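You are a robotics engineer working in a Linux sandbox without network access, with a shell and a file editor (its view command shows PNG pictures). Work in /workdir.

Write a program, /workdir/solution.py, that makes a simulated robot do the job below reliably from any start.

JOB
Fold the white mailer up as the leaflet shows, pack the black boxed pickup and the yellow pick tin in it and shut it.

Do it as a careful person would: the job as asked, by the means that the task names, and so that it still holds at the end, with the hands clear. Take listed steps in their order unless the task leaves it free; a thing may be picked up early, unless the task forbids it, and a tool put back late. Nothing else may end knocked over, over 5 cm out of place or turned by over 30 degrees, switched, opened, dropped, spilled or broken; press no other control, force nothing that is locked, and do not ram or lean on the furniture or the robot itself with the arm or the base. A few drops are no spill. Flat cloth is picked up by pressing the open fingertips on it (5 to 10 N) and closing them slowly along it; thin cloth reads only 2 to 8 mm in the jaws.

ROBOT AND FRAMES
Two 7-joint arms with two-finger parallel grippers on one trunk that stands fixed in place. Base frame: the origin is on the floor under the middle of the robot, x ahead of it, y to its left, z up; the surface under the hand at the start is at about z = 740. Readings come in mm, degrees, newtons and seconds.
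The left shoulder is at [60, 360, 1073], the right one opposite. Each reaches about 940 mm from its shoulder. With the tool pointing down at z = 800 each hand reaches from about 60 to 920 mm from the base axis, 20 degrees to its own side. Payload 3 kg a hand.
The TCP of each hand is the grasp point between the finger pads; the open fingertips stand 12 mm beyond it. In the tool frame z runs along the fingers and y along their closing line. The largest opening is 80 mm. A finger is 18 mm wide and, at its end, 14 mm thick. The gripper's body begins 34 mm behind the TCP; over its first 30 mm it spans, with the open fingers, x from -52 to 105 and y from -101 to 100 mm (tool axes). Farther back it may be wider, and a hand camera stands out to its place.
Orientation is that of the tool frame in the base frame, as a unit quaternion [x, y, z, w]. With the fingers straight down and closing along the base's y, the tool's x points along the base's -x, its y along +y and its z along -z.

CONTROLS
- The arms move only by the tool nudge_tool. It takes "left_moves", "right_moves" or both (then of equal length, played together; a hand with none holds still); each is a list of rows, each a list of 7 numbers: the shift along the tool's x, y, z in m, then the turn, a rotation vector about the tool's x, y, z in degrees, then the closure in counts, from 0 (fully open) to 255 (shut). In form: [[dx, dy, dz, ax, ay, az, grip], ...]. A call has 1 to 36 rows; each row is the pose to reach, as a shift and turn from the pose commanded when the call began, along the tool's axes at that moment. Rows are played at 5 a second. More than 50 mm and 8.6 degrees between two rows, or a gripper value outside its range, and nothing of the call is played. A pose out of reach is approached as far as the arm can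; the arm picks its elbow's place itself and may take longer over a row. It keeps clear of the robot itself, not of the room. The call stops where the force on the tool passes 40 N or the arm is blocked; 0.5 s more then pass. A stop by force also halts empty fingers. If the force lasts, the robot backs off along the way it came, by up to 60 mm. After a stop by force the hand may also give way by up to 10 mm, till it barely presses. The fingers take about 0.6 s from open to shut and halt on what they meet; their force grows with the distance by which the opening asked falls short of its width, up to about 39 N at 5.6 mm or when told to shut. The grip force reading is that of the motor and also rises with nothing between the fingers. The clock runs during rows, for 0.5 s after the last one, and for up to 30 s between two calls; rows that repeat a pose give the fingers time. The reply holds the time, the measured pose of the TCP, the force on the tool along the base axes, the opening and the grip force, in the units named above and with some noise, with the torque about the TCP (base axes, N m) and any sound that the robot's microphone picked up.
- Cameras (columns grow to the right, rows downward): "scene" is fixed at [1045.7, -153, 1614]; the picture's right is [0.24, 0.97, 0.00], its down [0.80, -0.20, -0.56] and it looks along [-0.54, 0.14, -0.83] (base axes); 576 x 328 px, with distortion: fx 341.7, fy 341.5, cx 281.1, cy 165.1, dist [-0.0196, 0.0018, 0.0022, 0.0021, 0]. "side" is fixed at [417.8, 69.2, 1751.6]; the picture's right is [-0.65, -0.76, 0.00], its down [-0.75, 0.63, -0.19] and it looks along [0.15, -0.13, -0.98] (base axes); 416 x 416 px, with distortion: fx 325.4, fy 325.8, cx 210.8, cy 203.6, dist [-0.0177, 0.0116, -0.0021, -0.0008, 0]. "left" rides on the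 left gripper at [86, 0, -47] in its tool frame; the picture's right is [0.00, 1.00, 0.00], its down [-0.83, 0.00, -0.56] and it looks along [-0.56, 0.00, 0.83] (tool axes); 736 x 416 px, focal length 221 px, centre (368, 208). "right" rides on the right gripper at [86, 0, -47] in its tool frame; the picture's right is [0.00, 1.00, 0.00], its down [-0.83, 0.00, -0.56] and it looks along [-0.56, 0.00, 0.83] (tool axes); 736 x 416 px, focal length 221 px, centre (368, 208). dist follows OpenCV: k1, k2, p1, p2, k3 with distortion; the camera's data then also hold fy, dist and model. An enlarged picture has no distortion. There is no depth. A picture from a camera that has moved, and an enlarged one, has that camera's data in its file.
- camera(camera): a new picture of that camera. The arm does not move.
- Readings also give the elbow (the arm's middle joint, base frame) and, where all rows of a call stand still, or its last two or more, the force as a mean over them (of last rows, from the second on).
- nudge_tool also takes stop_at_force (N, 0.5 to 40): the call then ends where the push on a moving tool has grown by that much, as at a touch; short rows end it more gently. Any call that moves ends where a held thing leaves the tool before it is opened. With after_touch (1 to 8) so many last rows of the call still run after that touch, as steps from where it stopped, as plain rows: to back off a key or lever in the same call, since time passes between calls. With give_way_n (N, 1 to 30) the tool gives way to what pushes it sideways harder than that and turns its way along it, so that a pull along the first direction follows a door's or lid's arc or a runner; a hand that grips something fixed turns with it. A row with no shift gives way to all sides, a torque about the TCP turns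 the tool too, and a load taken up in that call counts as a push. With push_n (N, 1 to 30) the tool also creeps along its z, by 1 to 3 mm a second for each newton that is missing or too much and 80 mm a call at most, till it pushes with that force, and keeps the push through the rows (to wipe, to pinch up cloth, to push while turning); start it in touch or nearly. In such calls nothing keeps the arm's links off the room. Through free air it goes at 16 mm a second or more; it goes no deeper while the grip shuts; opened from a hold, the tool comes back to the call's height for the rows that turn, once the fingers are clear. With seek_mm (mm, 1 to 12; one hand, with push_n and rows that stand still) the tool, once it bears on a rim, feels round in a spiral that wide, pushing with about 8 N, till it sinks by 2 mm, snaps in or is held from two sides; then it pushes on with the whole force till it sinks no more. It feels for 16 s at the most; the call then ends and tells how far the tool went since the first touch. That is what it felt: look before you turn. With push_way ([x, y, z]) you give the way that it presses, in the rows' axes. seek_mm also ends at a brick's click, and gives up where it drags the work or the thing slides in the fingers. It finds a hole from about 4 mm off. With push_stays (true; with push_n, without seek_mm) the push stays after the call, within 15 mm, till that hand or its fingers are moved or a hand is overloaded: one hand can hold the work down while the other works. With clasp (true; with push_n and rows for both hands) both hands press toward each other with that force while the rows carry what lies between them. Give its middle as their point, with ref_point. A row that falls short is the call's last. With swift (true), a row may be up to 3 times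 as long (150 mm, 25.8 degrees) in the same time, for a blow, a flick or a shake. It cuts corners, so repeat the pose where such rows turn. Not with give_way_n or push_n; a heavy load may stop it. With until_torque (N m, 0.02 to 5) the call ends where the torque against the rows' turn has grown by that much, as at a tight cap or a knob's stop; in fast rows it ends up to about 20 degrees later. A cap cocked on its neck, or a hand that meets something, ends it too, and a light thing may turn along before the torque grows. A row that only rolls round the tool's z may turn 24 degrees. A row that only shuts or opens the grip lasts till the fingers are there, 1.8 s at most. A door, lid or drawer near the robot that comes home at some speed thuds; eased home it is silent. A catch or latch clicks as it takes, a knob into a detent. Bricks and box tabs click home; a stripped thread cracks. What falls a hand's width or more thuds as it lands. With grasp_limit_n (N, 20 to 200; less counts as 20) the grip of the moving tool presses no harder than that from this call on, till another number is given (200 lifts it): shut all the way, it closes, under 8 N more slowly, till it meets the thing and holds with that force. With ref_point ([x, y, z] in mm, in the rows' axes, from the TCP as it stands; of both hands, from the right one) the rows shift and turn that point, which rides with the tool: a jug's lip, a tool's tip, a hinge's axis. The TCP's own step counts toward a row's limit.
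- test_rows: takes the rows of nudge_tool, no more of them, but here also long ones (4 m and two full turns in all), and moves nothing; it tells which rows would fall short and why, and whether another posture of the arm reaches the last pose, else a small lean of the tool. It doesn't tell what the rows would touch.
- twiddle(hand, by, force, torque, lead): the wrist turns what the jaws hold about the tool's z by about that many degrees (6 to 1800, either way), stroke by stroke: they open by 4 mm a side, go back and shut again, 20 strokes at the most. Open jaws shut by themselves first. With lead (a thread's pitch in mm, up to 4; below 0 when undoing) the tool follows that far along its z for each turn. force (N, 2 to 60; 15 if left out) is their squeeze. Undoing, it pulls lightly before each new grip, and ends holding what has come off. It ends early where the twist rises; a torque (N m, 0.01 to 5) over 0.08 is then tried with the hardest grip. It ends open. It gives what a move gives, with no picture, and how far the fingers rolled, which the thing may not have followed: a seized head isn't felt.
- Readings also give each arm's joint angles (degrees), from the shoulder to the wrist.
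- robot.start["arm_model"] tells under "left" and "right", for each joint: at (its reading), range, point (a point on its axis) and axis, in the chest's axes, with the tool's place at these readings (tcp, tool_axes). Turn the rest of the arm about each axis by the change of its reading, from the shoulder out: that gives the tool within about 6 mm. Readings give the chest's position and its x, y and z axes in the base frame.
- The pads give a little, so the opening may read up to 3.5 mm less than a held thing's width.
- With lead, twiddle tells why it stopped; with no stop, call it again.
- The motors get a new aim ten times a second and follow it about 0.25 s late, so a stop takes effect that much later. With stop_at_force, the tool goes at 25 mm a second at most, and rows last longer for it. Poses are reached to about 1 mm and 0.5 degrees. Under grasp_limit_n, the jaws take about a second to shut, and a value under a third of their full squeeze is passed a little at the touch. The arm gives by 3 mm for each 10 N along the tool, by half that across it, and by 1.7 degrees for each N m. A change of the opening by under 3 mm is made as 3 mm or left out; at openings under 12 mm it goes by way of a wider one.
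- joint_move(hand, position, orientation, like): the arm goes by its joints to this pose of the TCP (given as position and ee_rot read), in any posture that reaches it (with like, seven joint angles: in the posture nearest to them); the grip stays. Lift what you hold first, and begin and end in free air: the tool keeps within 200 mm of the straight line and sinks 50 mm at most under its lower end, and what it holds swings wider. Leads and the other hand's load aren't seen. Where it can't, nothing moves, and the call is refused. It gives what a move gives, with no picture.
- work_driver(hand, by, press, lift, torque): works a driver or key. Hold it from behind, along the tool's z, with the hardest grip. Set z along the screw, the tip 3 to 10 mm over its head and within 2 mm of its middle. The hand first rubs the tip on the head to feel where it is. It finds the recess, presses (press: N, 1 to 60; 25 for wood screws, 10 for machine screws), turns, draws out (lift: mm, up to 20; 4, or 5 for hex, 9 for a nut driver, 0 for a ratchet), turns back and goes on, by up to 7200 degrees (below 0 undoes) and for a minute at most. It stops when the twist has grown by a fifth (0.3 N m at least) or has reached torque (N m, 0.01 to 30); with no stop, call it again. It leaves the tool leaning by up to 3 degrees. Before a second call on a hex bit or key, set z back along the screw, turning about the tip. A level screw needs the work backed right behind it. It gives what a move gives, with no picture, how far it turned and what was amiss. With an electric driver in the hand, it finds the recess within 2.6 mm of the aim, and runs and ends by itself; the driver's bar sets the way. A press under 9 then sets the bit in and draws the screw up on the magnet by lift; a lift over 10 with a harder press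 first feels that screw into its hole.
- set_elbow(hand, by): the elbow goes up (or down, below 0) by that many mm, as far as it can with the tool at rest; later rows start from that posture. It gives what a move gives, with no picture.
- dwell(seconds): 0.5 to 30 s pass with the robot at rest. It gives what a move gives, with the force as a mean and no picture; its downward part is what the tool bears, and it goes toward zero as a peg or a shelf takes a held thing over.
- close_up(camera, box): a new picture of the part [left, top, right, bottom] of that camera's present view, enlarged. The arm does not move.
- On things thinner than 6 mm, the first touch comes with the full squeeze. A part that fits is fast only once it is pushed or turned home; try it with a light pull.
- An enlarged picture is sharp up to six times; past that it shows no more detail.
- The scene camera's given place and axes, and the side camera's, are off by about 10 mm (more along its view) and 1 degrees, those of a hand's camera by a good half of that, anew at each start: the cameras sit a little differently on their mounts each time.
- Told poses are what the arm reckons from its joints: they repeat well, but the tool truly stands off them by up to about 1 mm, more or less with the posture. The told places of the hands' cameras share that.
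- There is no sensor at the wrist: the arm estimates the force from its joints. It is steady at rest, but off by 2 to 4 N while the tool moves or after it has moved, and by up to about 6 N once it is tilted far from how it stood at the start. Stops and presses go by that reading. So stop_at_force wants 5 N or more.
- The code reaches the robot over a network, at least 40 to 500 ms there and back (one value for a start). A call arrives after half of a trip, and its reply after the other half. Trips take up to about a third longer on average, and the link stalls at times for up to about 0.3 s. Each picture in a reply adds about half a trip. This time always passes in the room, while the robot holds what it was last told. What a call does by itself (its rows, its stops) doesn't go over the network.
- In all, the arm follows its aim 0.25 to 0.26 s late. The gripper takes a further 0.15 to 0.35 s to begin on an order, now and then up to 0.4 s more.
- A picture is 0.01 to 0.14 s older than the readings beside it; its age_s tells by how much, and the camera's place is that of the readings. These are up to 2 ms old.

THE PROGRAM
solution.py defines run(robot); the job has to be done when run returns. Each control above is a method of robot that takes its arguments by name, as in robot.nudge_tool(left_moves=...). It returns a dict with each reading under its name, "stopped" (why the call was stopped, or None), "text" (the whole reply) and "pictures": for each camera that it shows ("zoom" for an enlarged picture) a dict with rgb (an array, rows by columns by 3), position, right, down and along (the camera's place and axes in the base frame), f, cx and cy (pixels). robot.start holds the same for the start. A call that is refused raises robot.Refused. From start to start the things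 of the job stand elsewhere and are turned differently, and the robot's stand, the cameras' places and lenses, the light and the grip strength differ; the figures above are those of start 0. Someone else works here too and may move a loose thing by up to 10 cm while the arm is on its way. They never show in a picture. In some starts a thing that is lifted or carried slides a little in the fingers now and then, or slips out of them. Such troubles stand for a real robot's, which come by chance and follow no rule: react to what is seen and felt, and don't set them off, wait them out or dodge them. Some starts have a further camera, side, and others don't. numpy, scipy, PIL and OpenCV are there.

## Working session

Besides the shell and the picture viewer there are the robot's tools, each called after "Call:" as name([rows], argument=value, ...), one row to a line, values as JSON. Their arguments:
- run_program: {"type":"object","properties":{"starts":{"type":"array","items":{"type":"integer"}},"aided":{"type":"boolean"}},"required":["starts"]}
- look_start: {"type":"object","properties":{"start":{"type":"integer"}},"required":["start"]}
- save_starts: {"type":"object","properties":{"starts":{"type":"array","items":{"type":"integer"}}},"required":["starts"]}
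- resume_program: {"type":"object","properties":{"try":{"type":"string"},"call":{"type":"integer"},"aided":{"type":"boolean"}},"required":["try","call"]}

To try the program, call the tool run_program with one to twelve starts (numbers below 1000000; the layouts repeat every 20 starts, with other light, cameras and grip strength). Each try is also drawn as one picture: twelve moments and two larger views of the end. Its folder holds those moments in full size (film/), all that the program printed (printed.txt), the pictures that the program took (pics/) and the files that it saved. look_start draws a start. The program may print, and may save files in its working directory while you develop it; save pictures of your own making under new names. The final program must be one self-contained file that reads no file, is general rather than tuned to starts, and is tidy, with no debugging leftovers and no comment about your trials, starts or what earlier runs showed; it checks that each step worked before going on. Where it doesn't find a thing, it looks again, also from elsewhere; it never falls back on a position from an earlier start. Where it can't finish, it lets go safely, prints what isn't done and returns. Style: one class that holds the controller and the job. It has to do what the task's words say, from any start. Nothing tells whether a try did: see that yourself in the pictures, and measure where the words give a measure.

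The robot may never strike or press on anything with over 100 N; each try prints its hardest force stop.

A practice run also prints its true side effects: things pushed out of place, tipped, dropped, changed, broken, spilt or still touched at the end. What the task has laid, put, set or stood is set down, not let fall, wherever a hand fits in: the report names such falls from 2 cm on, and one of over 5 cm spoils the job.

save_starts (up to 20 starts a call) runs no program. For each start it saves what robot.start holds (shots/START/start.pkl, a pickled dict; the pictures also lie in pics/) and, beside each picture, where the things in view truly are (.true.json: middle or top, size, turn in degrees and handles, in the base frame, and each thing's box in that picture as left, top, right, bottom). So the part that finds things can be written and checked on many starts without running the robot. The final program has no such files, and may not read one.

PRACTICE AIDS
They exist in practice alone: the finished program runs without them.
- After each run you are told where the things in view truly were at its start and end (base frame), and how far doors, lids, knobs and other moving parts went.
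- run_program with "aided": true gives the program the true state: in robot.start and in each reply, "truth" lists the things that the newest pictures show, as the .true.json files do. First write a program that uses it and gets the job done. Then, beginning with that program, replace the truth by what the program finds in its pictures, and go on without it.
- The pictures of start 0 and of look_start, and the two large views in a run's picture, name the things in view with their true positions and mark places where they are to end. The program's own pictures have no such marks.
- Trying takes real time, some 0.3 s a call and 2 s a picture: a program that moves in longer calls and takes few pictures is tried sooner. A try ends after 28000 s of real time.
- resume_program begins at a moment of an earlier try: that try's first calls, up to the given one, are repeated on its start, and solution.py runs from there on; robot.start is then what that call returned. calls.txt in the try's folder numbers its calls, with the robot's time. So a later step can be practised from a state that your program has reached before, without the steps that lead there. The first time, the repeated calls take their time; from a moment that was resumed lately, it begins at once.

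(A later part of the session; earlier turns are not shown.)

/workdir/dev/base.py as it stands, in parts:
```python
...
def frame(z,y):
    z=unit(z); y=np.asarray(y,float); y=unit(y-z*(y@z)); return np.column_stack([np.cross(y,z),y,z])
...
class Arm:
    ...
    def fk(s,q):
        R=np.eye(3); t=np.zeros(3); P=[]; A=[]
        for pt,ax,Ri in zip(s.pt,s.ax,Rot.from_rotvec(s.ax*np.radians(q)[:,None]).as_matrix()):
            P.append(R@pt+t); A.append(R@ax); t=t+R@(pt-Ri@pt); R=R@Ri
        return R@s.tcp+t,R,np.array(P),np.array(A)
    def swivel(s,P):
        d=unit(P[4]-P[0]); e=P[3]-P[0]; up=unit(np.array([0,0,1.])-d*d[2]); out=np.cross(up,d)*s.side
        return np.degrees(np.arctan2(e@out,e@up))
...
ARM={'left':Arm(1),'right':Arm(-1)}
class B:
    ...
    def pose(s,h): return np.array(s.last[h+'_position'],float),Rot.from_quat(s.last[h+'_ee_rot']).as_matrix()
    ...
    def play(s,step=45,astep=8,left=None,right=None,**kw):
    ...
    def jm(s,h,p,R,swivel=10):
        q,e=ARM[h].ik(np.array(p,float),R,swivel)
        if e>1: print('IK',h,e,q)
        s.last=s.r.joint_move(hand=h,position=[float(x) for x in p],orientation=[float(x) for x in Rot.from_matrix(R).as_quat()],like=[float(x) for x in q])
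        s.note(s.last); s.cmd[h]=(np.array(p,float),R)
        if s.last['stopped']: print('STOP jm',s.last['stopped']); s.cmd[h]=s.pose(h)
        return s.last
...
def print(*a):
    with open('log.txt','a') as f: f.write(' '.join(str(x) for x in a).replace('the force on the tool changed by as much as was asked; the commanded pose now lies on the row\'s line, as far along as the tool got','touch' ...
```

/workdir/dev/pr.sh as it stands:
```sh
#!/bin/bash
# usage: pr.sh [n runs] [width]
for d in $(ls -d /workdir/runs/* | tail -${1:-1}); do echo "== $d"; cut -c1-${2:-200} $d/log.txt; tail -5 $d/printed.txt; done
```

Call:
run_program(starts=[21,6,17], aided=true)

```text
start 21: the program ran to its end; ended at 142 s after 30 calls; force stops 0; side effects: mailer is still touched; mailer front is still touched; picture: runs/037_start21/film.png
truly, at the start (base frame, mm): white mailer middle [405.0, 93.0, 741.0], turned -86.0 degrees; black boxed pickup middle [484.0, 348.0, 749.0], turned -71.0 degrees; white mailer inside top [409.0, 94.0, 743.0], turned -86.0 degrees; yellow pick tin middle [458.0, -303.0, 748.0], turned -120.0 degrees; white mailer left inner wall middle [393.0, 276.0, 741.0], turned to 0.0 degrees (shut 90.0, open 0.0); white mailer left wall top middle [395.0, 244.0, 741.0], turned to 0.0 degrees (shut 90.0, open 0.0); white mailer left back ear middle [480.0, 207.0, 741.0], turned to 0.0 degrees (shut 90.0, open 0.0); white mailer left outer wall middle [397.0, 211.0, 741.0], turned to -0.0 degrees (shut 90.0, open 0.0); white mailer right lid wing middle [577.0, 6.0, 741.0], turned to 0.0 degrees (shut 90.0, open 0.0); white mailer left lid wing middle [564.0, 203.0, 741.0], turned to 0.0 degrees (shut 90.0, open 0.0); white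 mailer right inner wall middle [417.0, -89.0, 741.0], turned to 0.0 degrees (shut 90.0, open 0.0); white mailer right back ear middle [494.0, -9.0, 741.0], turned to 0.0 degrees (shut 90.0, open 0.0); mailer leaflet middle [843.0, 5.0, 873.0], turned -92.0 degrees; white mailer left front ear middle [316.0, 196.0, 741.0], turned to -0.0 degrees (shut 90.0, open 0.0); white mailer right wall top middle [415.0, -57.0, 741.0], turned to 0.0 degrees (shut 90.0, open 0.0); white mailer right outer wall middle [413.0, -24.0, 741.0], turned to -0.0 degrees (shut 90.0, open 0.0)
truly, at the end (base frame, mm): white mailer middle [405.0, 96.0, 742.0], turned -86.0 degrees; black boxed pickup middle [484.0, 348.0, 749.0], turned -71.0 degrees; white mailer inside top [409.0, 97.0, 743.0], turned -86.0 degrees; yellow pick tin middle [458.0, -303.0, 748.0], turned -120.0 degrees; white mailer left front ear middle [316.0, 199.0, 742.0], turned to 0.0 degrees (shut 90.0, open 0.0); white mailer front wall middle [322.0, 91.0, 741.0], turned to 0.0 degrees (shut 90.0, open 0.0); white mailer right front ear middle [328.0, 12.0, 765.0], turned to 103.7 degrees (shut 90.0, open 0.0); white mailer right wall top middle [415.0, -54.0, 742.0], turned to -0.0 degrees (shut 90.0, open 0.0); white mailer right inner wall middle [417.0, -86.0, 742.0], turned to -0.0 degrees (shut 90.0, open 0.0); white mailer right outer wall middle [413.0, -21.0, 742.0], turned to 0.1 degrees (shut 90.0, open 0.0); white mailer left outer wall middle [397.0, 214.0, 742.0], turned to 0.0 degrees (shut 90.0, open 0.0); white mailer left wall top middle [395.0, 247.0, 742.0], turned to -0.0 degrees (shut 90.0, open 0.0); white mailer left inner wall middle [393.0, 279.0, 742.0], turned to -0.0 degrees (shut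 90.0, open 0.0); white mailer right back ear middle [494.0, -7.0, 742.0], turned to 0.0 degrees (shut 90.0, open 0.0); white mailer left back ear middle [480.0, 210.0, 742.0], turned to 0.0 degrees (shut 90.0, open 0.0); white mailer back wall middle [488.0, 102.0, 742.0], turned to -0.0 degrees (shut 90.0, open 0.0)
truly, parts that move: white mailer left inner wall turns from 90 (shut) to 0 (open) degrees: 0 at the start, 0 to 0 on the way, -0 at the end; white mailer left wall top turns from 90 (shut) to 0 (open) degrees: 0 at the start, 0 to 0 on the way, -0 at the end; white mailer left back ear turns from 90 (shut) to 0 (open) degrees: 0 at the start, 0 to 0 on the way, 0 at the end; white mailer left outer wall turns from 90 (shut) to 0 (open) degrees: -0 at the start, -0 to -0 on the way, 0 at the end; white mailer right lid wing turns from 90 (shut) to 0 (open) degrees: 0 at the start, 0 to 0 on the way, 0 at the end; white mailer left lid wing turns from 90 (shut) to 0 (open) degrees: 0 at the start, 0 to 0 on the way, 0 at the end; white mailer right inner wall turns from 90 (shut) to 0 (open) degrees: 0 at the start, 0 to 0 on the way, -0 at the end; white mailer right back ear turns from 90 (shut) to 0 (open) degrees: 0 at the start, 0 to 0 on the way, 0 at the end

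start 6: the program ran to its end; ended at 122 s after 30 calls; force stops 1, the hardest at 40 N; side effects: mailer front is still touched; picture: runs/037_start6/film.png
truly, at the start (base frame, mm): white mailer middle [446.0, -60.0, 741.0], turned -70.0 degrees; black boxed pickup middle [505.0, 352.0, 749.0], turned -18.0 degrees; white mailer inside top [450.0, -59.0, 743.0], turned -70.0 degrees; yellow pick tin middle [467.0, -352.0, 748.0], turned -100.0 degrees; white mailer right inner wall middle [510.0, -232.0, 741.0], turned to 0.0 degrees (shut 90.0, open 0.0); white mailer right wall top middle [498.0, -202.0, 741.0], turned to 0.0 degrees (shut 90.0, open 0.0); white mailer left lid wing middle [568.0, 89.0, 741.0], turned to 0.0 degrees (shut 90.0, open 0.0); white mailer right outer wall middle [487.0, -171.0, 741.0], turned to -0.0 degrees (shut 90.0, open 0.0); white mailer right back ear middle [561.0, -134.0, 741.0], turned to 0.0 degrees (shut 90.0, open 0.0); white mailer left back ear middle [486.0, 70.0, 741.0], turned to 0.0 degrees (shut 90.0, open 0.0); white mailer right front ear middle [407.0, -191.0, 741.0], turned to -0.0 degrees (shut 90.0, open 0.0); white mailer lid middle [602.0, -3.0, 741.0], turned to -0.0 degrees (shut 90.0, open 0.0); white mailer tuck flap middle [675.0, 24.0, 741.0], turned to -0.0 degrees (shut 90.0, open 0.0); white mailer right lid wing middle [636.0, -96.0, 741.0], turned to 0.0 degrees (shut 90.0, open 0.0); white mailer back wall middle [525.0, -31.0, 741.0], turned to -0.0 degrees (shut 90.0, open 0.0); white mailer left outer wall middle [406.0, 50.0, 741.0], turned to -0.0 degrees (shut 90.0, open 0.0)
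truly, at the end (base frame, mm): white mailer middle [448.0, -61.0, 742.0], turned -70.0 degrees; black boxed pickup middle [505.0, 352.0, 749.0], turned -18.0 degrees; white mailer inside top [452.0, -59.0, 743.0], turned -70.0 degrees; yellow pick tin middle [467.0, -352.0, 748.0], turned -100.0 degrees; white mailer left front ear middle [333.0, 13.0, 742.0], turned to 0.0 degrees (shut 90.0, open 0.0); white mailer front wall middle [370.0, -89.0, 741.0], turned to -0.0 degrees (shut 90.0, open 0.0); white mailer right front ear middle [398.0, -163.0, 765.0], turned to 103.7 degrees (shut 90.0, open 0.0); white mailer right wall top middle [500.0, -202.0, 742.0], turned to -0.0 degrees (shut 90.0, open 0.0); white mailer right outer wall middle [489.0, -171.0, 742.0], turned to 0.0 degrees (shut 90.0, open 0.0); white mailer right inner wall middle [511.0, -233.0, 742.0], turned to -0.0 degrees (shut 90.0, open 0.0); white mailer left outer wall middle [407.0, 50.0, 742.0], turned to 0.0 degrees (shut 90.0, open 0.0); white mailer left wall top middle [396.0, 81.0, 742.0], turned to -0.0 degrees (shut 90.0, open 0.0); white mailer left inner wall middle [385.0, 111.0, 742.0], turned to -0.0 degrees (shut 90.0, open 0.0); white mailer right back ear middle [563.0, -134.0, 742.0], turned to 0.0 degrees (shut 90.0, open 0.0); white mailer left back ear middle [488.0, 70.0, 742.0], turned to 0.0 degrees (shut 90.0, open 0.0); white mailer back wall middle [527.0, -32.0, 741.0], turned to -0.0 degrees (shut 90.0, open 0.0)
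truly, parts that move: white mailer right inner wall turns from 90 (shut) to 0 (open) degrees: 0 at the start, 0 to 0 on the way, -0 at the end; white mailer right wall top turns from 90 (shut) to 0 (open) degrees: 0 at the start, 0 to 0 on the way, -0 at the end; white mailer left lid wing turns from 90 (shut) to 0 (open) degrees: 0 at the start, 0 to 0 on the way, 0 at the end; white mailer right outer wall turns from 90 (shut) to 0 (open) degrees: -0 at the start, -0 to 0.1 on the way, 0 at the end; white mailer right back ear turns from 90 (shut) to 0 (open) degrees: 0 at the start, 0 to 0 on the way, 0 at the end; white mailer left back ear turns from 90 (shut) to 0 (open) degrees: 0 at the start, 0 to 0 on the way, 0 at the end; white mailer right front ear turns from 90 (shut) to 0 (open) degrees: -0 at the start, -0 to 172 on the way, 103.7 at the end; white mailer lid turns from 90 (shut) to 0 (open) degrees: -0 at the start, -0 to -0 on the way, -0 at the end

start 17: the program ran to its end; ended at 121 s after 30 calls; force stops 1, the hardest at 40 N; side effects: mailer front is still touched; picture: runs/037_start17/film.png
truly, at the start (base frame, mm): white mailer middle [438.0, 10.0, 741.0], turned -70.0 degrees; black boxed pickup middle [510.0, 244.0, 749.0], turned 70.0 degrees; white mailer inside top [441.0, 11.0, 743.0], turned -70.0 degrees; yellow pick tin middle [519.0, -376.0, 748.0], turned -80.0 degrees; white mailer right inner wall middle [499.0, -163.0, 741.0], turned to 0.0 degrees (shut 90.0, open 0.0); white mailer right wall top middle [488.0, -132.0, 741.0], turned to 0.0 degrees (shut 90.0, open 0.0); white mailer right outer wall middle [477.0, -101.0, 741.0], turned to -0.0 degrees (shut 90.0, open 0.0); white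 mailer right front ear middle [396.0, -120.0, 741.0], turned to -0.0 degrees (shut 90.0, open 0.0); white mailer right back ear middle [551.0, -65.0, 741.0], turned to 0.0 degrees (shut 90.0, open 0.0); white mailer left lid wing middle [561.0, 158.0, 741.0], turned to 0.0 degrees (shut 90.0, open 0.0); white mailer right lid wing middle [627.0, -27.0, 741.0], turned to 0.0 degrees (shut 90.0, open 0.0); white mailer left back ear middle [479.0, 140.0, 741.0], turned to 0.0 degrees (shut 90.0, open 0.0); white mailer front wall middle [359.0, -18.0, 741.0], turned to 0.0 degrees (shut 90.0, open 0.0); white mailer back wall middle [516.0, 38.0, 741.0], turned to -0.0 degrees (shut 90.0, open 0.0); white mailer left inner wall middle [376.0, 183.0, 741.0], turned to 0.0 degrees (shut 90.0, open 0.0); white mailer left wall top middle [387.0, 152.0, 741.0], turned to 0.0 degrees (shut 90.0, open 0.0)
truly, at the end (base frame, mm): white mailer middle [437.0, 11.0, 742.0], turned -71.0 degrees; black boxed pickup middle [510.0, 244.0, 749.0], turned 70.0 degrees; white mailer inside top [441.0, 12.0, 743.0], turned -71.0 degrees; yellow pick tin middle [519.0, -376.0, 748.0], turned -80.0 degrees; white mailer left front ear middle [324.0, 86.0, 742.0], turned to 0.1 degrees (shut 90.0, open 0.0); white mailer front wall middle [359.0, -17.0, 741.0], turned to -0.0 degrees (shut 90.0, open 0.0); white mailer right front ear middle [386.0, -91.0, 765.0], turned to 103.7 degrees (shut 90.0, open 0.0); white mailer right wall top middle [487.0, -131.0, 742.0], turned to -0.0 degrees (shut 90.0, open 0.0); white mailer right inner wall middle [498.0, -162.0, 742.0], turned to -0.0 degrees (shut 90.0, open 0.0); white mailer right outer wall middle [477.0, -100.0, 742.0],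 turned to 0.0 degrees (shut 90.0, open 0.0); white mailer left outer wall middle [398.0, 122.0, 742.0], turned to 0.0 degrees (shut 90.0, open 0.0); white mailer left wall top middle [387.0, 153.0, 742.0], turned to -0.0 degrees (shut 90.0, open 0.0); white mailer left inner wall middle [376.0, 184.0, 742.0], turned to -0.0 degrees (shut 90.0, open 0.0); white mailer right back ear middle [551.0, -64.0, 742.0], turned to 0.0 degrees (shut 90.0, open 0.0); white mailer left back ear middle [479.0, 141.0, 742.0], turned to 0.1 degrees (shut 90.0, open 0.0); white mailer back wall middle [516.0, 39.0, 741.0], turned to -0.0 degrees (shut 90.0, open 0.0)
truly, parts that move: white mailer right inner wall turns from 90 (shut) to 0 (open) degrees: 0 at the start, 0 to 0 on the way, -0 at the end; white mailer right wall top turns from 90 (shut) to 0 (open) degrees: 0 at the start, 0 to 0 on the way, -0 at the end; white mailer right outer wall turns from 90 (shut) to 0 (open) degrees: -0 at the start, -0 to -0 on the way, 0 at the end; white mailer right front ear turns from 90 (shut) to 0 (open) degrees: -0 at the start, -0 to 172 on the way, 103.7 at the end; white mailer right back ear turns from 90 (shut) to 0 (open) degrees: 0 at the start, 0 to 0 on the way, 0 at the end; white mailer left lid wing turns from 90 (shut) to 0 (open) degrees: 0 at the start, 0 to 0 on the way, 0 at the end; white mailer right lid wing turns from 90 (shut) to 0 (open) degrees: 0 at the start, 0 to 0 on the way, 0 at the end; white mailer left back ear turns from 90 (shut) to 0 (open) degrees: 0 at the start, 0 to 0.1 on the way, 0.1 at the end
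```

```bash
cd /workdir; sh dev/pr.sh 3
```

```text
== /workdir/runs/037_start17
[  24.1   17.5   30.7  143.8  120.7   -2.9 -139. ] sw=9 [-17.4  15.1  39.3 152.6 -32.5  18.2 -58.1] sw=10
STOP stopped in row 7 (right hand): touch
w0 1.1658984525745153
STOP stopped in row 6 (left hand): touch
unroll [134.4 -78.6   3.1] [ 4.1 -0.7  2. ] RFE=7.2 | L [-2.5  1.6 17.1] [438.0, 10.0, 742.0]
fold [ 72.7 -78.8  37.3] [ 0.1 -0.8  1.9] RFE=110.3 | L [-2.7  2.  17. ] [437.0, 10.0, 742.0]
free [139.5 -78.2  19.7] [0.2 0.2 0.3] RFE=56.7 | L [-3.1  2.2 17.2] [437.0, 10.0, 742.0]
fold [ 58.4 -78.1   7.2] [ 0.2 -0.9  4.7] RFE=171.8 | L [-2.8  2.4 16.8] [437.0, 10.0, 742.0]
free [140.4 -78.8   5.1] [1.1 0.3 1.1] RFE=88.1 | L [-2.8  1.9 17.5] [437.0, 10.0, 742.0]
fold [ 59.4 -78.3   7.1] [ 4.2 -6.1 13.9] RFE=172.0 | L [-2.6  2.5 16.8] [437.0, 10.0, 742.0]
free [140.4 -80.3  15.4] [ 0.7 -0.1  1.3] RFE=103.7 | L [-2.7  2.3 17. ] [437.0, 10.0, 742.0]
fold [ 59.7 -79.3   7.2] [-0.8 -1.2  2.4] RFE=171.9 | L [1.6 1.3 2.5] [437.0, 10.0, 742.0]
free [140.5 -78.6  11.5] [-1.1 -1.2  1.4] RFE=103.7 | L [0.7 1.4 2.9] [437.0, 11.0, 742.0]
wait [140.6 -78.6  11.5] [-1.2 -1.3  1.3] RFE=103.7 | L [0.8 1.4 3. ] [437.0, 11.0, 742.0]
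[  44.8   26.7    9.   135.9  133.7    3.  -151.3] sw=4 [-16.   27.7  32.3 149.6 -41.    9.9 -56. ] sw=15
== /workdir/runs/037_start21
[ -14.7    7.    56.   162.4   95.9    8.7 -140.3] sw=6 [ -2.7  14.9  41.8 153.6 -33.6  18.1 -23.6] sw=10
STOP stopped in row 7 (right hand): touch
w0 1.2636444586738433
STOP stopped in row 6 (left hand): touch
unroll [134.8 -79.5   3.8] [3.9 1.4 0.4] RFE=4.6 | L [-3.4 -4.2 20.5] [405.0, 93.0, 742.0]
fold [ 68.9 -77.9  50.7] [-5.8 -1.7 34.3] RFE=102.7 | L [-6.7 -3.5 16.3] [405.0, 97.0, 742.0]
free [140.2 -79.6  20.1] [-1.3 -0.5  0.2] RFE=42.0 | L [-6.4 -4.3 16.8] [405.0, 97.0, 742.0]
fold [ 58.4 -79.5   6.9] [-2.7 -1.5 10.1] RFE=172.0 | L [-5.7 -3.8 16.6] [405.0, 97.0, 742.0]
free [140.2 -79.5   4.4] [-0.5  0.2  1.1] RFE=89.6 | L [-5.7 -3.8 16.4] [405.0, 97.0, 742.0]
fold [ 59.  -78.8   6.5] [ 1.1 -2.8 16.6] RFE=172.0 | L [-5.2 -3.2 16.2] [405.0, 97.0, 742.0]
free [140.  -79.7  15.3] [0.  0.6 0.4] RFE=103.7 | L [-5.4 -3.5 16.9] [405.0, 97.0, 742.0]
fold [ 59.7 -79.1   6.7] [ 2.4 -1.8 15.5] RFE=172.0 | L [-5.  -3.1 16.3] [405.0, 97.0, 742.0]
free [139.9 -79.5   6.2] [-1.1 -0.9  0.7] RFE=103.7 | L [-5.1 -3.6 17.1] [405.0, 96.0, 742.0]
wait [139.9 -79.3   6.3] [-1.2 -0.8  0.8] RFE=103.7 | L [-4.4 -3.3 16.6] [405.0, 96.0, 742.0]
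[   8.6   22.6   30.8  149.7  126.1    4.9 -175.5] sw=12 [ 11.1  26.9  21.5 149.7 -53.2   2.9 -10.6] sw=10
== /workdir/runs/037_start6
[ 26.3  20.2  23.2 153.6   0.7 -11.1 -23.7] sw=8 [-33.7  13.7  44.5 156.2 -35.1  16.7 -65.9] sw=10
STOP stopped in row 7 (right hand): touch
w0 -0.40996202903706924
STOP stopped in row 6 (left hand): touch
unroll [136.5 -79.2   1.6] [ 8.9 -1.4  0. ] RFE=6.6 | L [-8.2 -4.3 16.6] [446.0, -60.0, 742.0]
fold [ 72.8 -78.9  38. ] [ 0.1 -0.3  0.4] RFE=113.7 | L [-3.6 -2.6 17.9] [447.0, -61.0, 742.0]
free [139.6 -79.1  20.2] [-0.9  0.1  0.6] RFE=59.1 | L [-3.7 -2.8 18.5] [447.0, -61.0, 742.0]
fold [ 59.  -78.6   5.7] [ 0.5 -0.8  9.7] RFE=172.0 | L [-3.4 -2.6 17.9] [447.0, -61.0, 742.0]
free [139.7 -78.8   4.9] [-0.6 -0.6 -1.8] RFE=89.9 | L [-4.  -2.7 18.4] [447.0, -61.0, 742.0]
fold [ 58.3 -79.    5.6] [-1.5 -4.7 14.5] RFE=172.0 | L [-3.  -2.3 17.7] [447.0, -61.0, 742.0]
free [140.6 -78.7  15.7] [-0.2 -1.  -0.1] RFE=103.7 | L [-2.9 -2.5 17.6] [447.0, -61.0, 742.0]
fold [ 59.9 -77.9   5.7] [ 0.8 -2.6  5.5] RFE=172.0 | L [ 1.8 -1.1  2.8] [446.0, -62.0, 742.0]
free [140.7 -78.6  11.5] [-1.2  0.8  1.4] RFE=103.7 | L [ 1.6 -2.3  1.4] [448.0, -61.0, 742.0]
wait [141.  -78.5  11.7] [-1.2  0.5  1.4] RFE=103.7 | L [ 1.9 -2.4  1.5] [448.0, -61.0, 742.0]
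[ 34.4  31.9  16.3 146.7   2.5 -16.5 -25.6] sw=9 [-29.9  27.   34.9 152.3 -43.4  10.6 -64.4] sw=16
```

```bash
cd /workdir
cat dev/base.py > solution.py; cat >> solution.py <<'EOF'
def run(robot):
    b=B(robot); rng=np.random.default_rng(1); out=[]
    up=np.array([0,0,1.])
    for k in range(46):
        ang=np.radians(rng.uniform(-95,95)); d=np.array([np.sin(ang),np.cos(ang),0])
        c=np.array([rng.uniform(330,480),rng.uniform(-170,90),850.])
        lean={h:np.radians(rng.choice([0,0,8,15])) for h in H}
        R={h:frame(-up*np.cos(lean[h])-sg*d*np.sin(lean[h]),np.cross(-up,sg*d)) for h,sg in(('left',1),('right',-1))}
        side=np.cross(up,d); side*=np.sign(side[1]) ; dz=rng.uniform(-30,30)
        P=lambda h,s:c+(1 if h=='left' else -1)*(d*s/2+side*24+up*dz/2)
        try:
            b.jm('left',np.array([420,380,900.]),frame([0,0,-1],[1,0,0])); b.jm('right',np.array([420,-400,900.]),frame([0,0,-1],[-1,0,0]))
            for h in H: b.jm(h,P(h,260),R[h],swivel=rng.uniform(0,20))
        except robot.Refused as e:
            print('refused',k,str(e)[:100]); continue
        smin=84-60*(np.sin(lean['left'])+np.sin(lean['right']))
        r=b.play(left=[(P('left',150),None),(P('left',smin),None)],right=[(P('right',150),None),(P('right',smin),None)],step=5)
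        short='other arm' in r['text']
        out.append((short,np.array(r['left_joint angles']),np.array(r['right_joint angles'])))
        print(k,'ang %.0f'%np.degrees(ang),c,np.degrees(list(lean.values())),'sep %.0f'%((b.pose('left')[0]-b.pose('right')[0])@d),short,r['stopped'])
        pickle.dump(out,open('arms.pkl','wb'))
        b.play(left=[(P('left',260),None)],right=[(P('right',260),None)])
EOF
```

```text
(no output)
```

Call:
run_program(starts=[9], aided=true)

```text
start 9: the program ran to its end; ended at 892 s after 274 calls; force stops 0; side effects: none; picture: runs/038_start9/film.png
truly, at the start (base frame, mm): white mailer middle [553.0, 79.0, 741.0], turned -104.0 degrees; black boxed pickup middle [640.0, 369.0, 749.0], turned 36.0 degrees; white mailer inside top [557.0, 78.0, 743.0], turned -104.0 degrees; yellow pick tin middle [644.0, -305.0, 748.0], turned -75.0 degrees; white mailer left front ear middle [500.0, 205.0, 741.0], turned to -0.0 degrees (shut 90.0, open 0.0); white mailer left inner wall middle [597.0, 257.0, 741.0], turned to 0.0 degrees (shut 90.0, open 0.0); white mailer left wall top middle [589.0, 226.0, 741.0], turned to 0.0 degrees (shut 90.0, open 0.0); white mailer left outer wall middle [581.0, 194.0, 741.0], turned to -0.0 degrees (shut 90.0, open 0.0); white mailer front wall middle [472.0, 99.0, 741.0], turned to 0.0 degrees (shut 90.0, open 0.0); white mailer left back ear middle [659.0, 165.0, 741.0], turned to 0.0 degrees (shut 90.0, open 0.0); white mailer right lid wing middle [690.0, -57.0, 741.0], turned to 0.0 degrees (shut 90.0, open 0.0); white mailer right back ear middle [606.0, -46.0, 741.0], turned to 0.0 degrees (shut 90.0, open 0.0); white mailer right inner wall middle [508.0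, -98.0, 741.0], turned to 0.0 degrees (shut 90.0, open 0.0); white mailer right wall top middle [516.0, -67.0, 741.0], turned to 0.0 degrees (shut 90.0, open 0.0); white mailer right front ear middle [447.0, -6.0, 741.0], turned to -0.0 degrees (shut 90.0, open 0.0); white mailer back wall middle [634.0, 59.0, 741.0], turned to -0.0 degrees (shut 90.0, open 0.0)
truly, at the end (base frame, mm): white mailer middle [553.0, 79.0, 741.0], turned -104.0 degrees; black boxed pickup middle [640.0, 369.0, 749.0], turned 36.0 degrees; white mailer inside top [557.0, 78.0, 743.0], turned -104.0 degrees; yellow pick tin middle [644.0, -305.0, 748.0], turned -75.0 degrees; white mailer right outer wall middle [524.0, -35.0, 741.0], turned to -0.0 degrees (shut 90.0, open 0.0); white mailer right back ear middle [606.0, -46.0, 741.0], turned to 0.0 degrees (shut 90.0, open 0.0); white mailer back wall middle [634.0, 59.0, 741.0], turned to -0.0 degrees (shut 90.0, open 0.0); white mailer right wall top middle [516.0, -67.0, 741.0], turned to 0.0 degrees (shut 90.0, open 0.0); white mailer right front ear middle [447.0, -6.0, 741.0], turned to -0.0 degrees (shut 90.0, open 0.0); white mailer front wall middle [472.0, 99.0, 741.0], turned to 0.0 degrees (shut 90.0, open 0.0); white mailer right inner wall middle [508.0, -98.0, 741.0], turned to 0.0 degrees (shut 90.0, open 0.0); white mailer right lid wing middle [690.0, -57.0, 741.0], turned to 0.0 degrees (shut 90.0, open 0.0); white mailer lid middle [713.0, 39.0, 741.0], turned to -0.0 degrees (shut 90.0, open 0.0); white mailer left outer wall middle [581.0, 194.0, 741.0], turned to -0.0 degrees (shut 90.0, open 0.0); white mailer left back ear middle [659.0, 165.0, 741.0], turned to 0.0 degrees (shut 90.0, open 0.0); white mailer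 left front ear middle [500.0, 205.0, 741.0], turned to -0.0 degrees (shut 90.0, open 0.0)
truly, parts that move: white mailer left front ear turns from 90 (shut) to 0 (open) degrees: -0 at the start, -0 to -0 on the way, -0 at the end; white mailer left inner wall turns from 90 (shut) to 0 (open) degrees: 0 at the start, 0 to 0 on the way, 0 at the end; white mailer left wall top turns from 90 (shut) to 0 (open) degrees: 0 at the start, 0 to 0 on the way, 0 at the end; white mailer left outer wall turns from 90 (shut) to 0 (open) degrees: -0 at the start, -0 to -0 on the way, -0 at the end; white mailer front wall turns from 90 (shut) to 0 (open) degrees: 0 at the start, 0 to 0 on the way, 0 at the end; white mailer left back ear turns from 90 (shut) to 0 (open) degrees: 0 at the start, 0 to 0 on the way, 0 at the end; white mailer right lid wing turns from 90 (shut) to 0 (open) degrees: 0 at the start, 0 to 0 on the way, 0 at the end; white mailer right back ear turns from 90 (shut) to 0 (open) degrees: 0 at the start, 0 to 0 on the way, 0 at the end
```

```bash
cd /workdir; sh dev/pr.sh 1 150 | grep -v '^SHORT.*other arm'
```

```text
== /workdir/runs/038_start9
0 ang 2 [ 472.6 -132.5  850. ] [15. 15.] sep 52 False None
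1 ang -17 [ 412.4 -162.8  850. ] [15. 15.] sep 53 False None
2 ang -37 [ 398.  -135.1  850. ] [0. 0.] sep 84 False None
3 ang -42 [402.8  85.  850. ] [ 8. 15.] sep 60 False None
4 ang -64 [475.5 -35.8 850. ] [0. 0.] sep 84 False None
5 ang 79 [335.9 -32.6 850. ] [15.  0.] sep 68 False None
6 ang 18 [369.   48.4 850. ] [8. 8.] sep 67 False None
7 ang 61 [432.5  34.6 850. ] [15.  0.] sep 69 False None
8 ang 67 [459.2  57.9 850. ] [0. 0.] sep 84 False None
9 ang 42 [455.3 -96.7 850. ] [0. 0.] sep 84 False None
10 ang -66 [402.3  62.6 850. ] [15.  0.] sep 68 False None
11 ang 80 [454.   60.2 850. ] [0. 8.] sep 76 False None
12 ang 63 [339.4  44.6 850. ] [0. 0.] sep 84 False None
13 ang -61 [ 389.4 -168.5  850. ] [8. 0.] sep 76 False None
14 ang -23 [438.8   0.  850. ] [0. 0.] sep 85 False None
15 ang -30 [ 411.6 -119.   850. ] [15. 15.] sep 53 False None
16 ang -46 [444.5  11.5 850. ] [15.  0.] sep 68 False None
17 ang -8 [418.   48.3 850. ] [8. 8.] sep 67 False None
18 ang -74 [360.5 -96.2 850. ] [0. 0.] sep 83 False None
19 ang 52 [448.7  27.4 850. ] [8. 8.] sep 68 False None
20 ang -80 [ 403.3 -114.7  850. ] [0. 0.] sep 84 False None
21 ang 51 [ 408.8 -131.2  850. ] [ 0. 15.] sep 145 True None
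22 ang -71 [ 440.  -121.2  850. ] [15.  0.] sep 68 False None
23 ang 90 [423.8  10.3 850. ] [8. 8.] sep 67 False None
24 ang -57 [478.2  27.2 850. ] [15.  0.] sep 68 False None
25 ang 1 [332.5 -41.7 850. ] [ 8. 15.] sep 60 False None
26 ang -55 [ 465.8 -165.6  850. ] [15.  0.] sep 69 False None
27 ang 20 [450.9  -6.1 850. ] [0. 0.] sep 84 False None
28 ang -24 [ 401.6 -136.8  850. ] [0. 0.] sep 84 False None
29 ang 20 [459.2  20.4 850. ] [0. 8.] sep 76 False None
30 ang -81 [474.4 -29.6 850. ] [ 8. 15.] sep 124 True None
31 ang -60 [431.2 -21.7 850. ] [8. 0.] sep 77 False None
32 ang -68 [437.6 -98.2 850. ] [0. 0.] sep 185 True None
33 ang 7 [397.7  78.9 850. ] [ 0. 15.] sep 68 False None
IK right 33.73831611335482 [-10.2 -95.   90.6 170.   86.9  98.5  -7.3]
refused 34 it found no way there; nothing moved
35 ang -45 [ 373.2 -144.6  850. ] [15.  8.] sep 60 False None
36 ang -13 [ 432.8 -129.3  850. ] [0. 0.] sep 84 False None
37 ang -16 [399.5  60.  850. ] [0. 0.] sep 85 False None
38 ang -77 [474.5  25.9 850. ] [15.  0.] sep 68 False None
39 ang 71 [ 392.8 -148.7  850. ] [15. 15.] sep 52 False None
40 ang -6 [343.8  -5.7 850. ] [8. 8.] sep 68 False None
41 ang 79 [430.5  10.1 850. ] [15.  0.] sep 68 False None
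42 ang 28 [472.  -79.2 850. ] [15. 15.] sep 53 False None
43 ang 10 [413.6 -40.3 850. ] [0. 0.] sep 84 False None
IK right 21.48227417438148 [116.  -57.  -89.6 170.  -89.9  58.   81.9]
STOP stopped in row 16 (left hand): the arm was blocked (arm near the other arm); the commanded pose is now the measured one
44 ang 64 [338.4 -69.7 850. ] [15.  8.] sep 115 True stopped in row 16 (left hand): the arm was blocked (arm near the other arm); the commanded pose i
45 ang 85 [427.3 -17.9 850. ] [0. 0.] sep 85 False None
```

```bash
cd /workdir; cat > /tmp/a.py <<'EOF'
import pickle,numpy as np,sys,time
sys.path.insert(0,'dev')
from base import *
import builtins; print=builtins.print
D=pickle.load(open('runs/038_start9/arms.pkl','rb'))
def seg(a,b,n=8): return a+(b-a)*np.linspace(0,1,n)[:,None]
def parts(h,q):
    p,R,P,A=ARM[h].fk(q)
    f=A[4]*-ARM[h].side
    return dict(fore=seg(P[4]-f*300,P[4]-f*30),bulge=seg(P[4]+A[5]*80-f*200,P[4]+A[5]*80),bulge2=seg(P[4]-A[5]*80-f*200,P[4]-A[5]*80),w=seg(P[4],P[4]+(p-R[:,2]*207-P[4])),l7=seg(p-R[:,2]*250,p-R[:,2]*120))
rows=[]
for short,ql,qr in D:
    a,b=parts('left',ql),parts('right',qr)
    d={(i,j):np.linalg.norm(a[i][:,None]-b[j],axis=2).min() for i in a for j in b}
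    rows.append((short,d,ql,qr))
for key in rows[0][1]:
    print(key,'short',np.array([r[1][key] for r in rows if r[0]]),'min ok',np.sort([r[1][key] for r in rows if not r[0]])[:3])
for r in rows:
    if r[0]: print(r[2],r[3],ARM['left'].swivel(ARM['left'].fk(r[2])[2]),ARM['right'].swivel(ARM['right'].fk(r[3])[2]))
print(np.array([np.r_[r[2][4:],r[3][4:]] for r in rows if not r[0]]).round().astype(int).tolist())
EOF
python3 /tmp/a.py
```

```text
('fore', 'fore') short [229.  310.  306.7 260.5] min ok [242.5 244.6 246.5]
('fore', 'bulge') short [158.1 224.8 225.6 178.5] min ok [172.3 175.2 175.9]
('fore', 'bulge2') short [285.2 376.4 377.1 325.6] min ok [246.9 266.3 266.6]
('fore', 'w') short [216.3 287.3 285.5 250.1] min ok [154.3 155.5 157.3]
('fore', 'l7') short [273.  284.9 285.6 289.7] min ok [153.9 155.7 155.8]
('bulge', 'fore') short [291.3 282.5 314.9 306.7] min ok [251.6 255.8 259.2]
('bulge', 'bulge') short [209.9 204.  240.1 221.3] min ok [204.8 209.8 216.8]
('bulge', 'bulge2') short [351.3 335.8 371.5 375.7] min ok [275.5 282.7 283.5]
('bulge', 'w') short [278.1 231.1 264.3 297.7] min ok [164.2 165.3 168.2]
('bulge', 'l7') short [311.3 229.  263.1 311. ] min ok [163.7 165.4 167.9]
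('bulge2', 'fore') short [159.1 330.5 300.  185.8] min ok [178.5 179.6 180.2]
('bulge2', 'bulge') short [107.5 247.1 216.2 113.3] min ok [104.9 108.5 114. ]
('bulge2', 'bulge2') short [203.4 400.2 375.4 246.7] min ok [197.5 200.9 214.1]
('bulge2', 'w') short [141.6 322.1 295.4 174.5] min ok [ 98.3 100.2 100.5]
('bulge2', 'l7') short [210.2 316.6 303.9 231.3] min ok [ 98.3 100.  100.2]
('w', 'fore') short [190.3 214.9 211.5 197.9] min ok [155.8 155.9 156.9]
('w', 'bulge') short [105.5 130.3 129.1 115.9] min ok [ 98.8 101.4 102.7]
('w', 'bulge2') short [257.3 283.7 277.2 272.8] min ok [156.9 179.7 183.2]
('w', 'w') short [179.6 203.9 189.8 192.4] min ok [95.3 95.6 95.9]
('w', 'l7') short [199.2 207.6 189.4 201.3] min ok [95.2 95.3 95.7]
('l7', 'fore') short [188.  214.9 205.1 196.3] min ok [151.  153.8 155.9]
('l7', 'bulge') short [102.6 130.  126.3 114.6] min ok [ 98.2  98.4 101.2]
('l7', 'bulge2') short [256.8 280.  275.8 260.6] min ok [156.5 179.6 182.4]
('l7', 'w') short [179.5 202.6 187.9 185.6] min ok [95.4 95.6 95.8]
('l7', 'l7') short [183.3 179.1 189.2 169.4] min ok [95.1 95.3 95.4]
[ 11.4  30.7  36.3 119.8 -29.   38.3 -74. ] [ 137.1  -23.   -95.3  156.5  101.6  -23.2 -106.6] 17.605602066454544 22.92138717307945
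[  0.4  19.4  41.3 138.7 -41.9  25.   68. ] [ -22.7   42.8   55.6  115.3  -31.1   55.  -120.6] 12.682522992289341 34.109382325663155
[ 38.2  17.1  13.9 137.2  -9.   26.6  37.2] [ -30.3   20.7   52.1  137.   -30.6   33.7 -111.6] 4.06054575322729 16.196107861659243
[-34.5  82.   83.4 128.4 -74.1  73.  -64.3] [ -4.6  21.5  65.2 147.3 121.9 -28.2 -94.8] 80.32790602012867 19.465198450842845
[[4, 20, -50, 1, 18, -71], [-6, 16, -18, 23, 20, -106], [-7, 32, 6, -29, 26, -79], [3, 11, -17, 16, 29, -100], [-36, 37, 42, -21, 31, -107], [-18, 37, -112, 3, 23, 37], [-1, 17, -69, -8, 16, -19], [-10, 39, -112, -9, 27, 22], [-24, 30, -109, -32, 36, 45], [-27, 38, -68, -46, 33, 13], [-45, 3, 53, -23, 32, -93], [-39, 34, -110, -29, 25, 59], [-10, 22, -104, -37, 31, 55], [-17, 25, 43, -35, 25, -103], [-36, 35, -3, -36, 31, -47], [-11, 10, -2, 31, 28, -119], [4, 3, -9, -24, 32, -79], [-10, 17, -42, -5, 21, -50], [-32, 32, 65, -30, 26, -109], [-9, 33, -103, -35, 19, 31], [-32, 36, 68, -45, 32, -109], [-50, 23, 73, -31, 30, -113], [-43, 48, -113, -47, 28, 83], [-48, 11, 40, -14, 33, -98], [-47, 20, -3, 39, 12, -81], [-29, 21, 39, -27, 24, -106], [-3, 28, -68, -29, 30, -12], [-21, 36, 1, -35, 24, -62], [-34, 32, -49, -10, 21, -25], [19, 18, 1, -20, 27, -98], [0, 23, -60, -22, 12, -24], [-49, 19, 48, -31, 26, -88], [-19, 35, -15, 1, 24, -77], [-46, 30, -6, -6, 30, -53], [-66, 19, 78, -22, 37, -114], [14, 45, -121, -68, 0, 65], [-22, 13, -23, 22, 18, -66], [-31, 47, -113, -41, 37, 63], [16, 28, -90, 0, 10, -37], [-41, 36, -24, -33, 29, -20], [-36, 36, -109, 11, 27, 31]]
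```

```bash
cd /workdir; cat > /tmp/a.py <<'EOF'
import pickle,numpy as np,sys,time
sys.path.insert(0,'dev')
from base import *
import builtins; print=builtins.print
D=pickle.load(open('runs/038_start9/arms.pkl','rb'))
def seg(a,b,n=8): return a+(b-a)*np.linspace(0,1,n)[:,None]
res=[]
for short,ql,qr in D:
    pl,Rl,Pl,Al=ARM['left'].fk(ql); pr,Rr,Pr,Ar=ARM['right'].fk(qr)
    f=Ar[4]; y=Ar[5]; F=np.column_stack([np.cross(y,f),y,f])
    S=seg(pl-Rl[:,2]*250,pl-Rl[:,2]*110,15); L=(S-Pr[4])@F
    i=np.argmin(np.linalg.norm(L-[0,80,0],axis=1))
    bump=(pl+Rl@[0,70,-135]-Pr[4])@F
    res.append((np.linalg.norm(L[i]-[0,80,0]),short,L[i],250-10*i,bump,(Pl[4]-Pr[4])@F))
for r in sorted(res,key=lambda r:r[0])[:26]: print('%.0f'%r[0],r[1],r[2].round(),r[3],'bump',r[4].round(),'w',r[5].round())
EOF
python3 /tmp/a.py
```

```text
98 False [-55. 148.  45.] 220 bump [-102.  104.  134.] w [-52. 223.  92.]
98 False [-61. 136.  54.] 230 bump [-65. 141. 172.] w [-104.  181.  120.]
101 False [-72. 137.  42.] 230 bump [-91. 141. 158.] w [-119.  186.  102.]
103 True [  2. 178.  31.] 230 bump [-102.  174.   86.] w [ 70. 171.  91.]
106 False [-30. 170.  47.] 240 bump [-65. 158. 168.] w [ 32. 220.  96.]
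106 False [-96.  94.  44.] 220 bump [-119.  117.  149.] w [-147.  155.   83.]
107 False [-92.  94.  53.] 210 bump [-108.  118.  152.] w [-146.  152.   90.]
110 False [-93.  94.  56.] 200 bump [-117.  114.  147.] w [-129.  173.   70.]
113 False [-93. 125.  47.] 180 bump [-139.  133.  116.] w [-126.  211.   53.]
115 True [-41. 184.  26.] 190 bump [-128.  168.   36.] w [ 32. 219.  64.]
117 False [-100.  113.   52.] 210 bump [-132.  119.  149.] w [-135.  188.   81.]
124 False [-106.  111.   58.] 180 bump [-148.  114.  130.] w [-101.  201.   41.]
126 True [-53. 188.  39.] 230 bump [-55. 214. 154.] w [-60. 273.  71.]
127 False [-73. 162.  64.] 210 bump [-124.  147.  152.] w [-14. 223.  90.]
128 False [-97. 126.  69.] 200 bump [-123.  118.  160.] w [-130.  200.  103.]
130 False [-68. 154.  82.] 200 bump [-103.  101.  153.] w [-16. 226.  89.]
130 True [ 14. 203.  40.] 220 bump [ 35. 210. 148.] w [  2. 266. 102.]
132 False [-88. 150.  68.] 210 bump [-119.  133.  165.] w [-37. 220.  81.]
137 False [-105.  123.   77.] 200 bump [-131.  110.  168.] w [-157.  180.  119.]
149 False [-129.   73.   75.] 200 bump [-119.    7.  143.] w [-188.  134.   99.]
150 False [-137.   74.   61.] 230 bump [-158.   61.  177.] w [-150.  158.   93.]
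153 False [-116.  137.   81.] 200 bump [-152.  110.  165.] w [-170.  192.  125.]
155 False [-139.   71.   67.] 230 bump [-163.   55.  181.] w [-127.  159.   87.]
161 False [-137.   64.   82.] 190 bump [-122.   -4.  136.] w [-159.  151.   75.]
162 False [-143.   85.   77.] 210 bump [-136.   18.  154.] w [-161.  169.   95.]
164 False [-130.  111.   95.] 210 bump [-147.   78.  191.] w [-119.  195.  119.]
```

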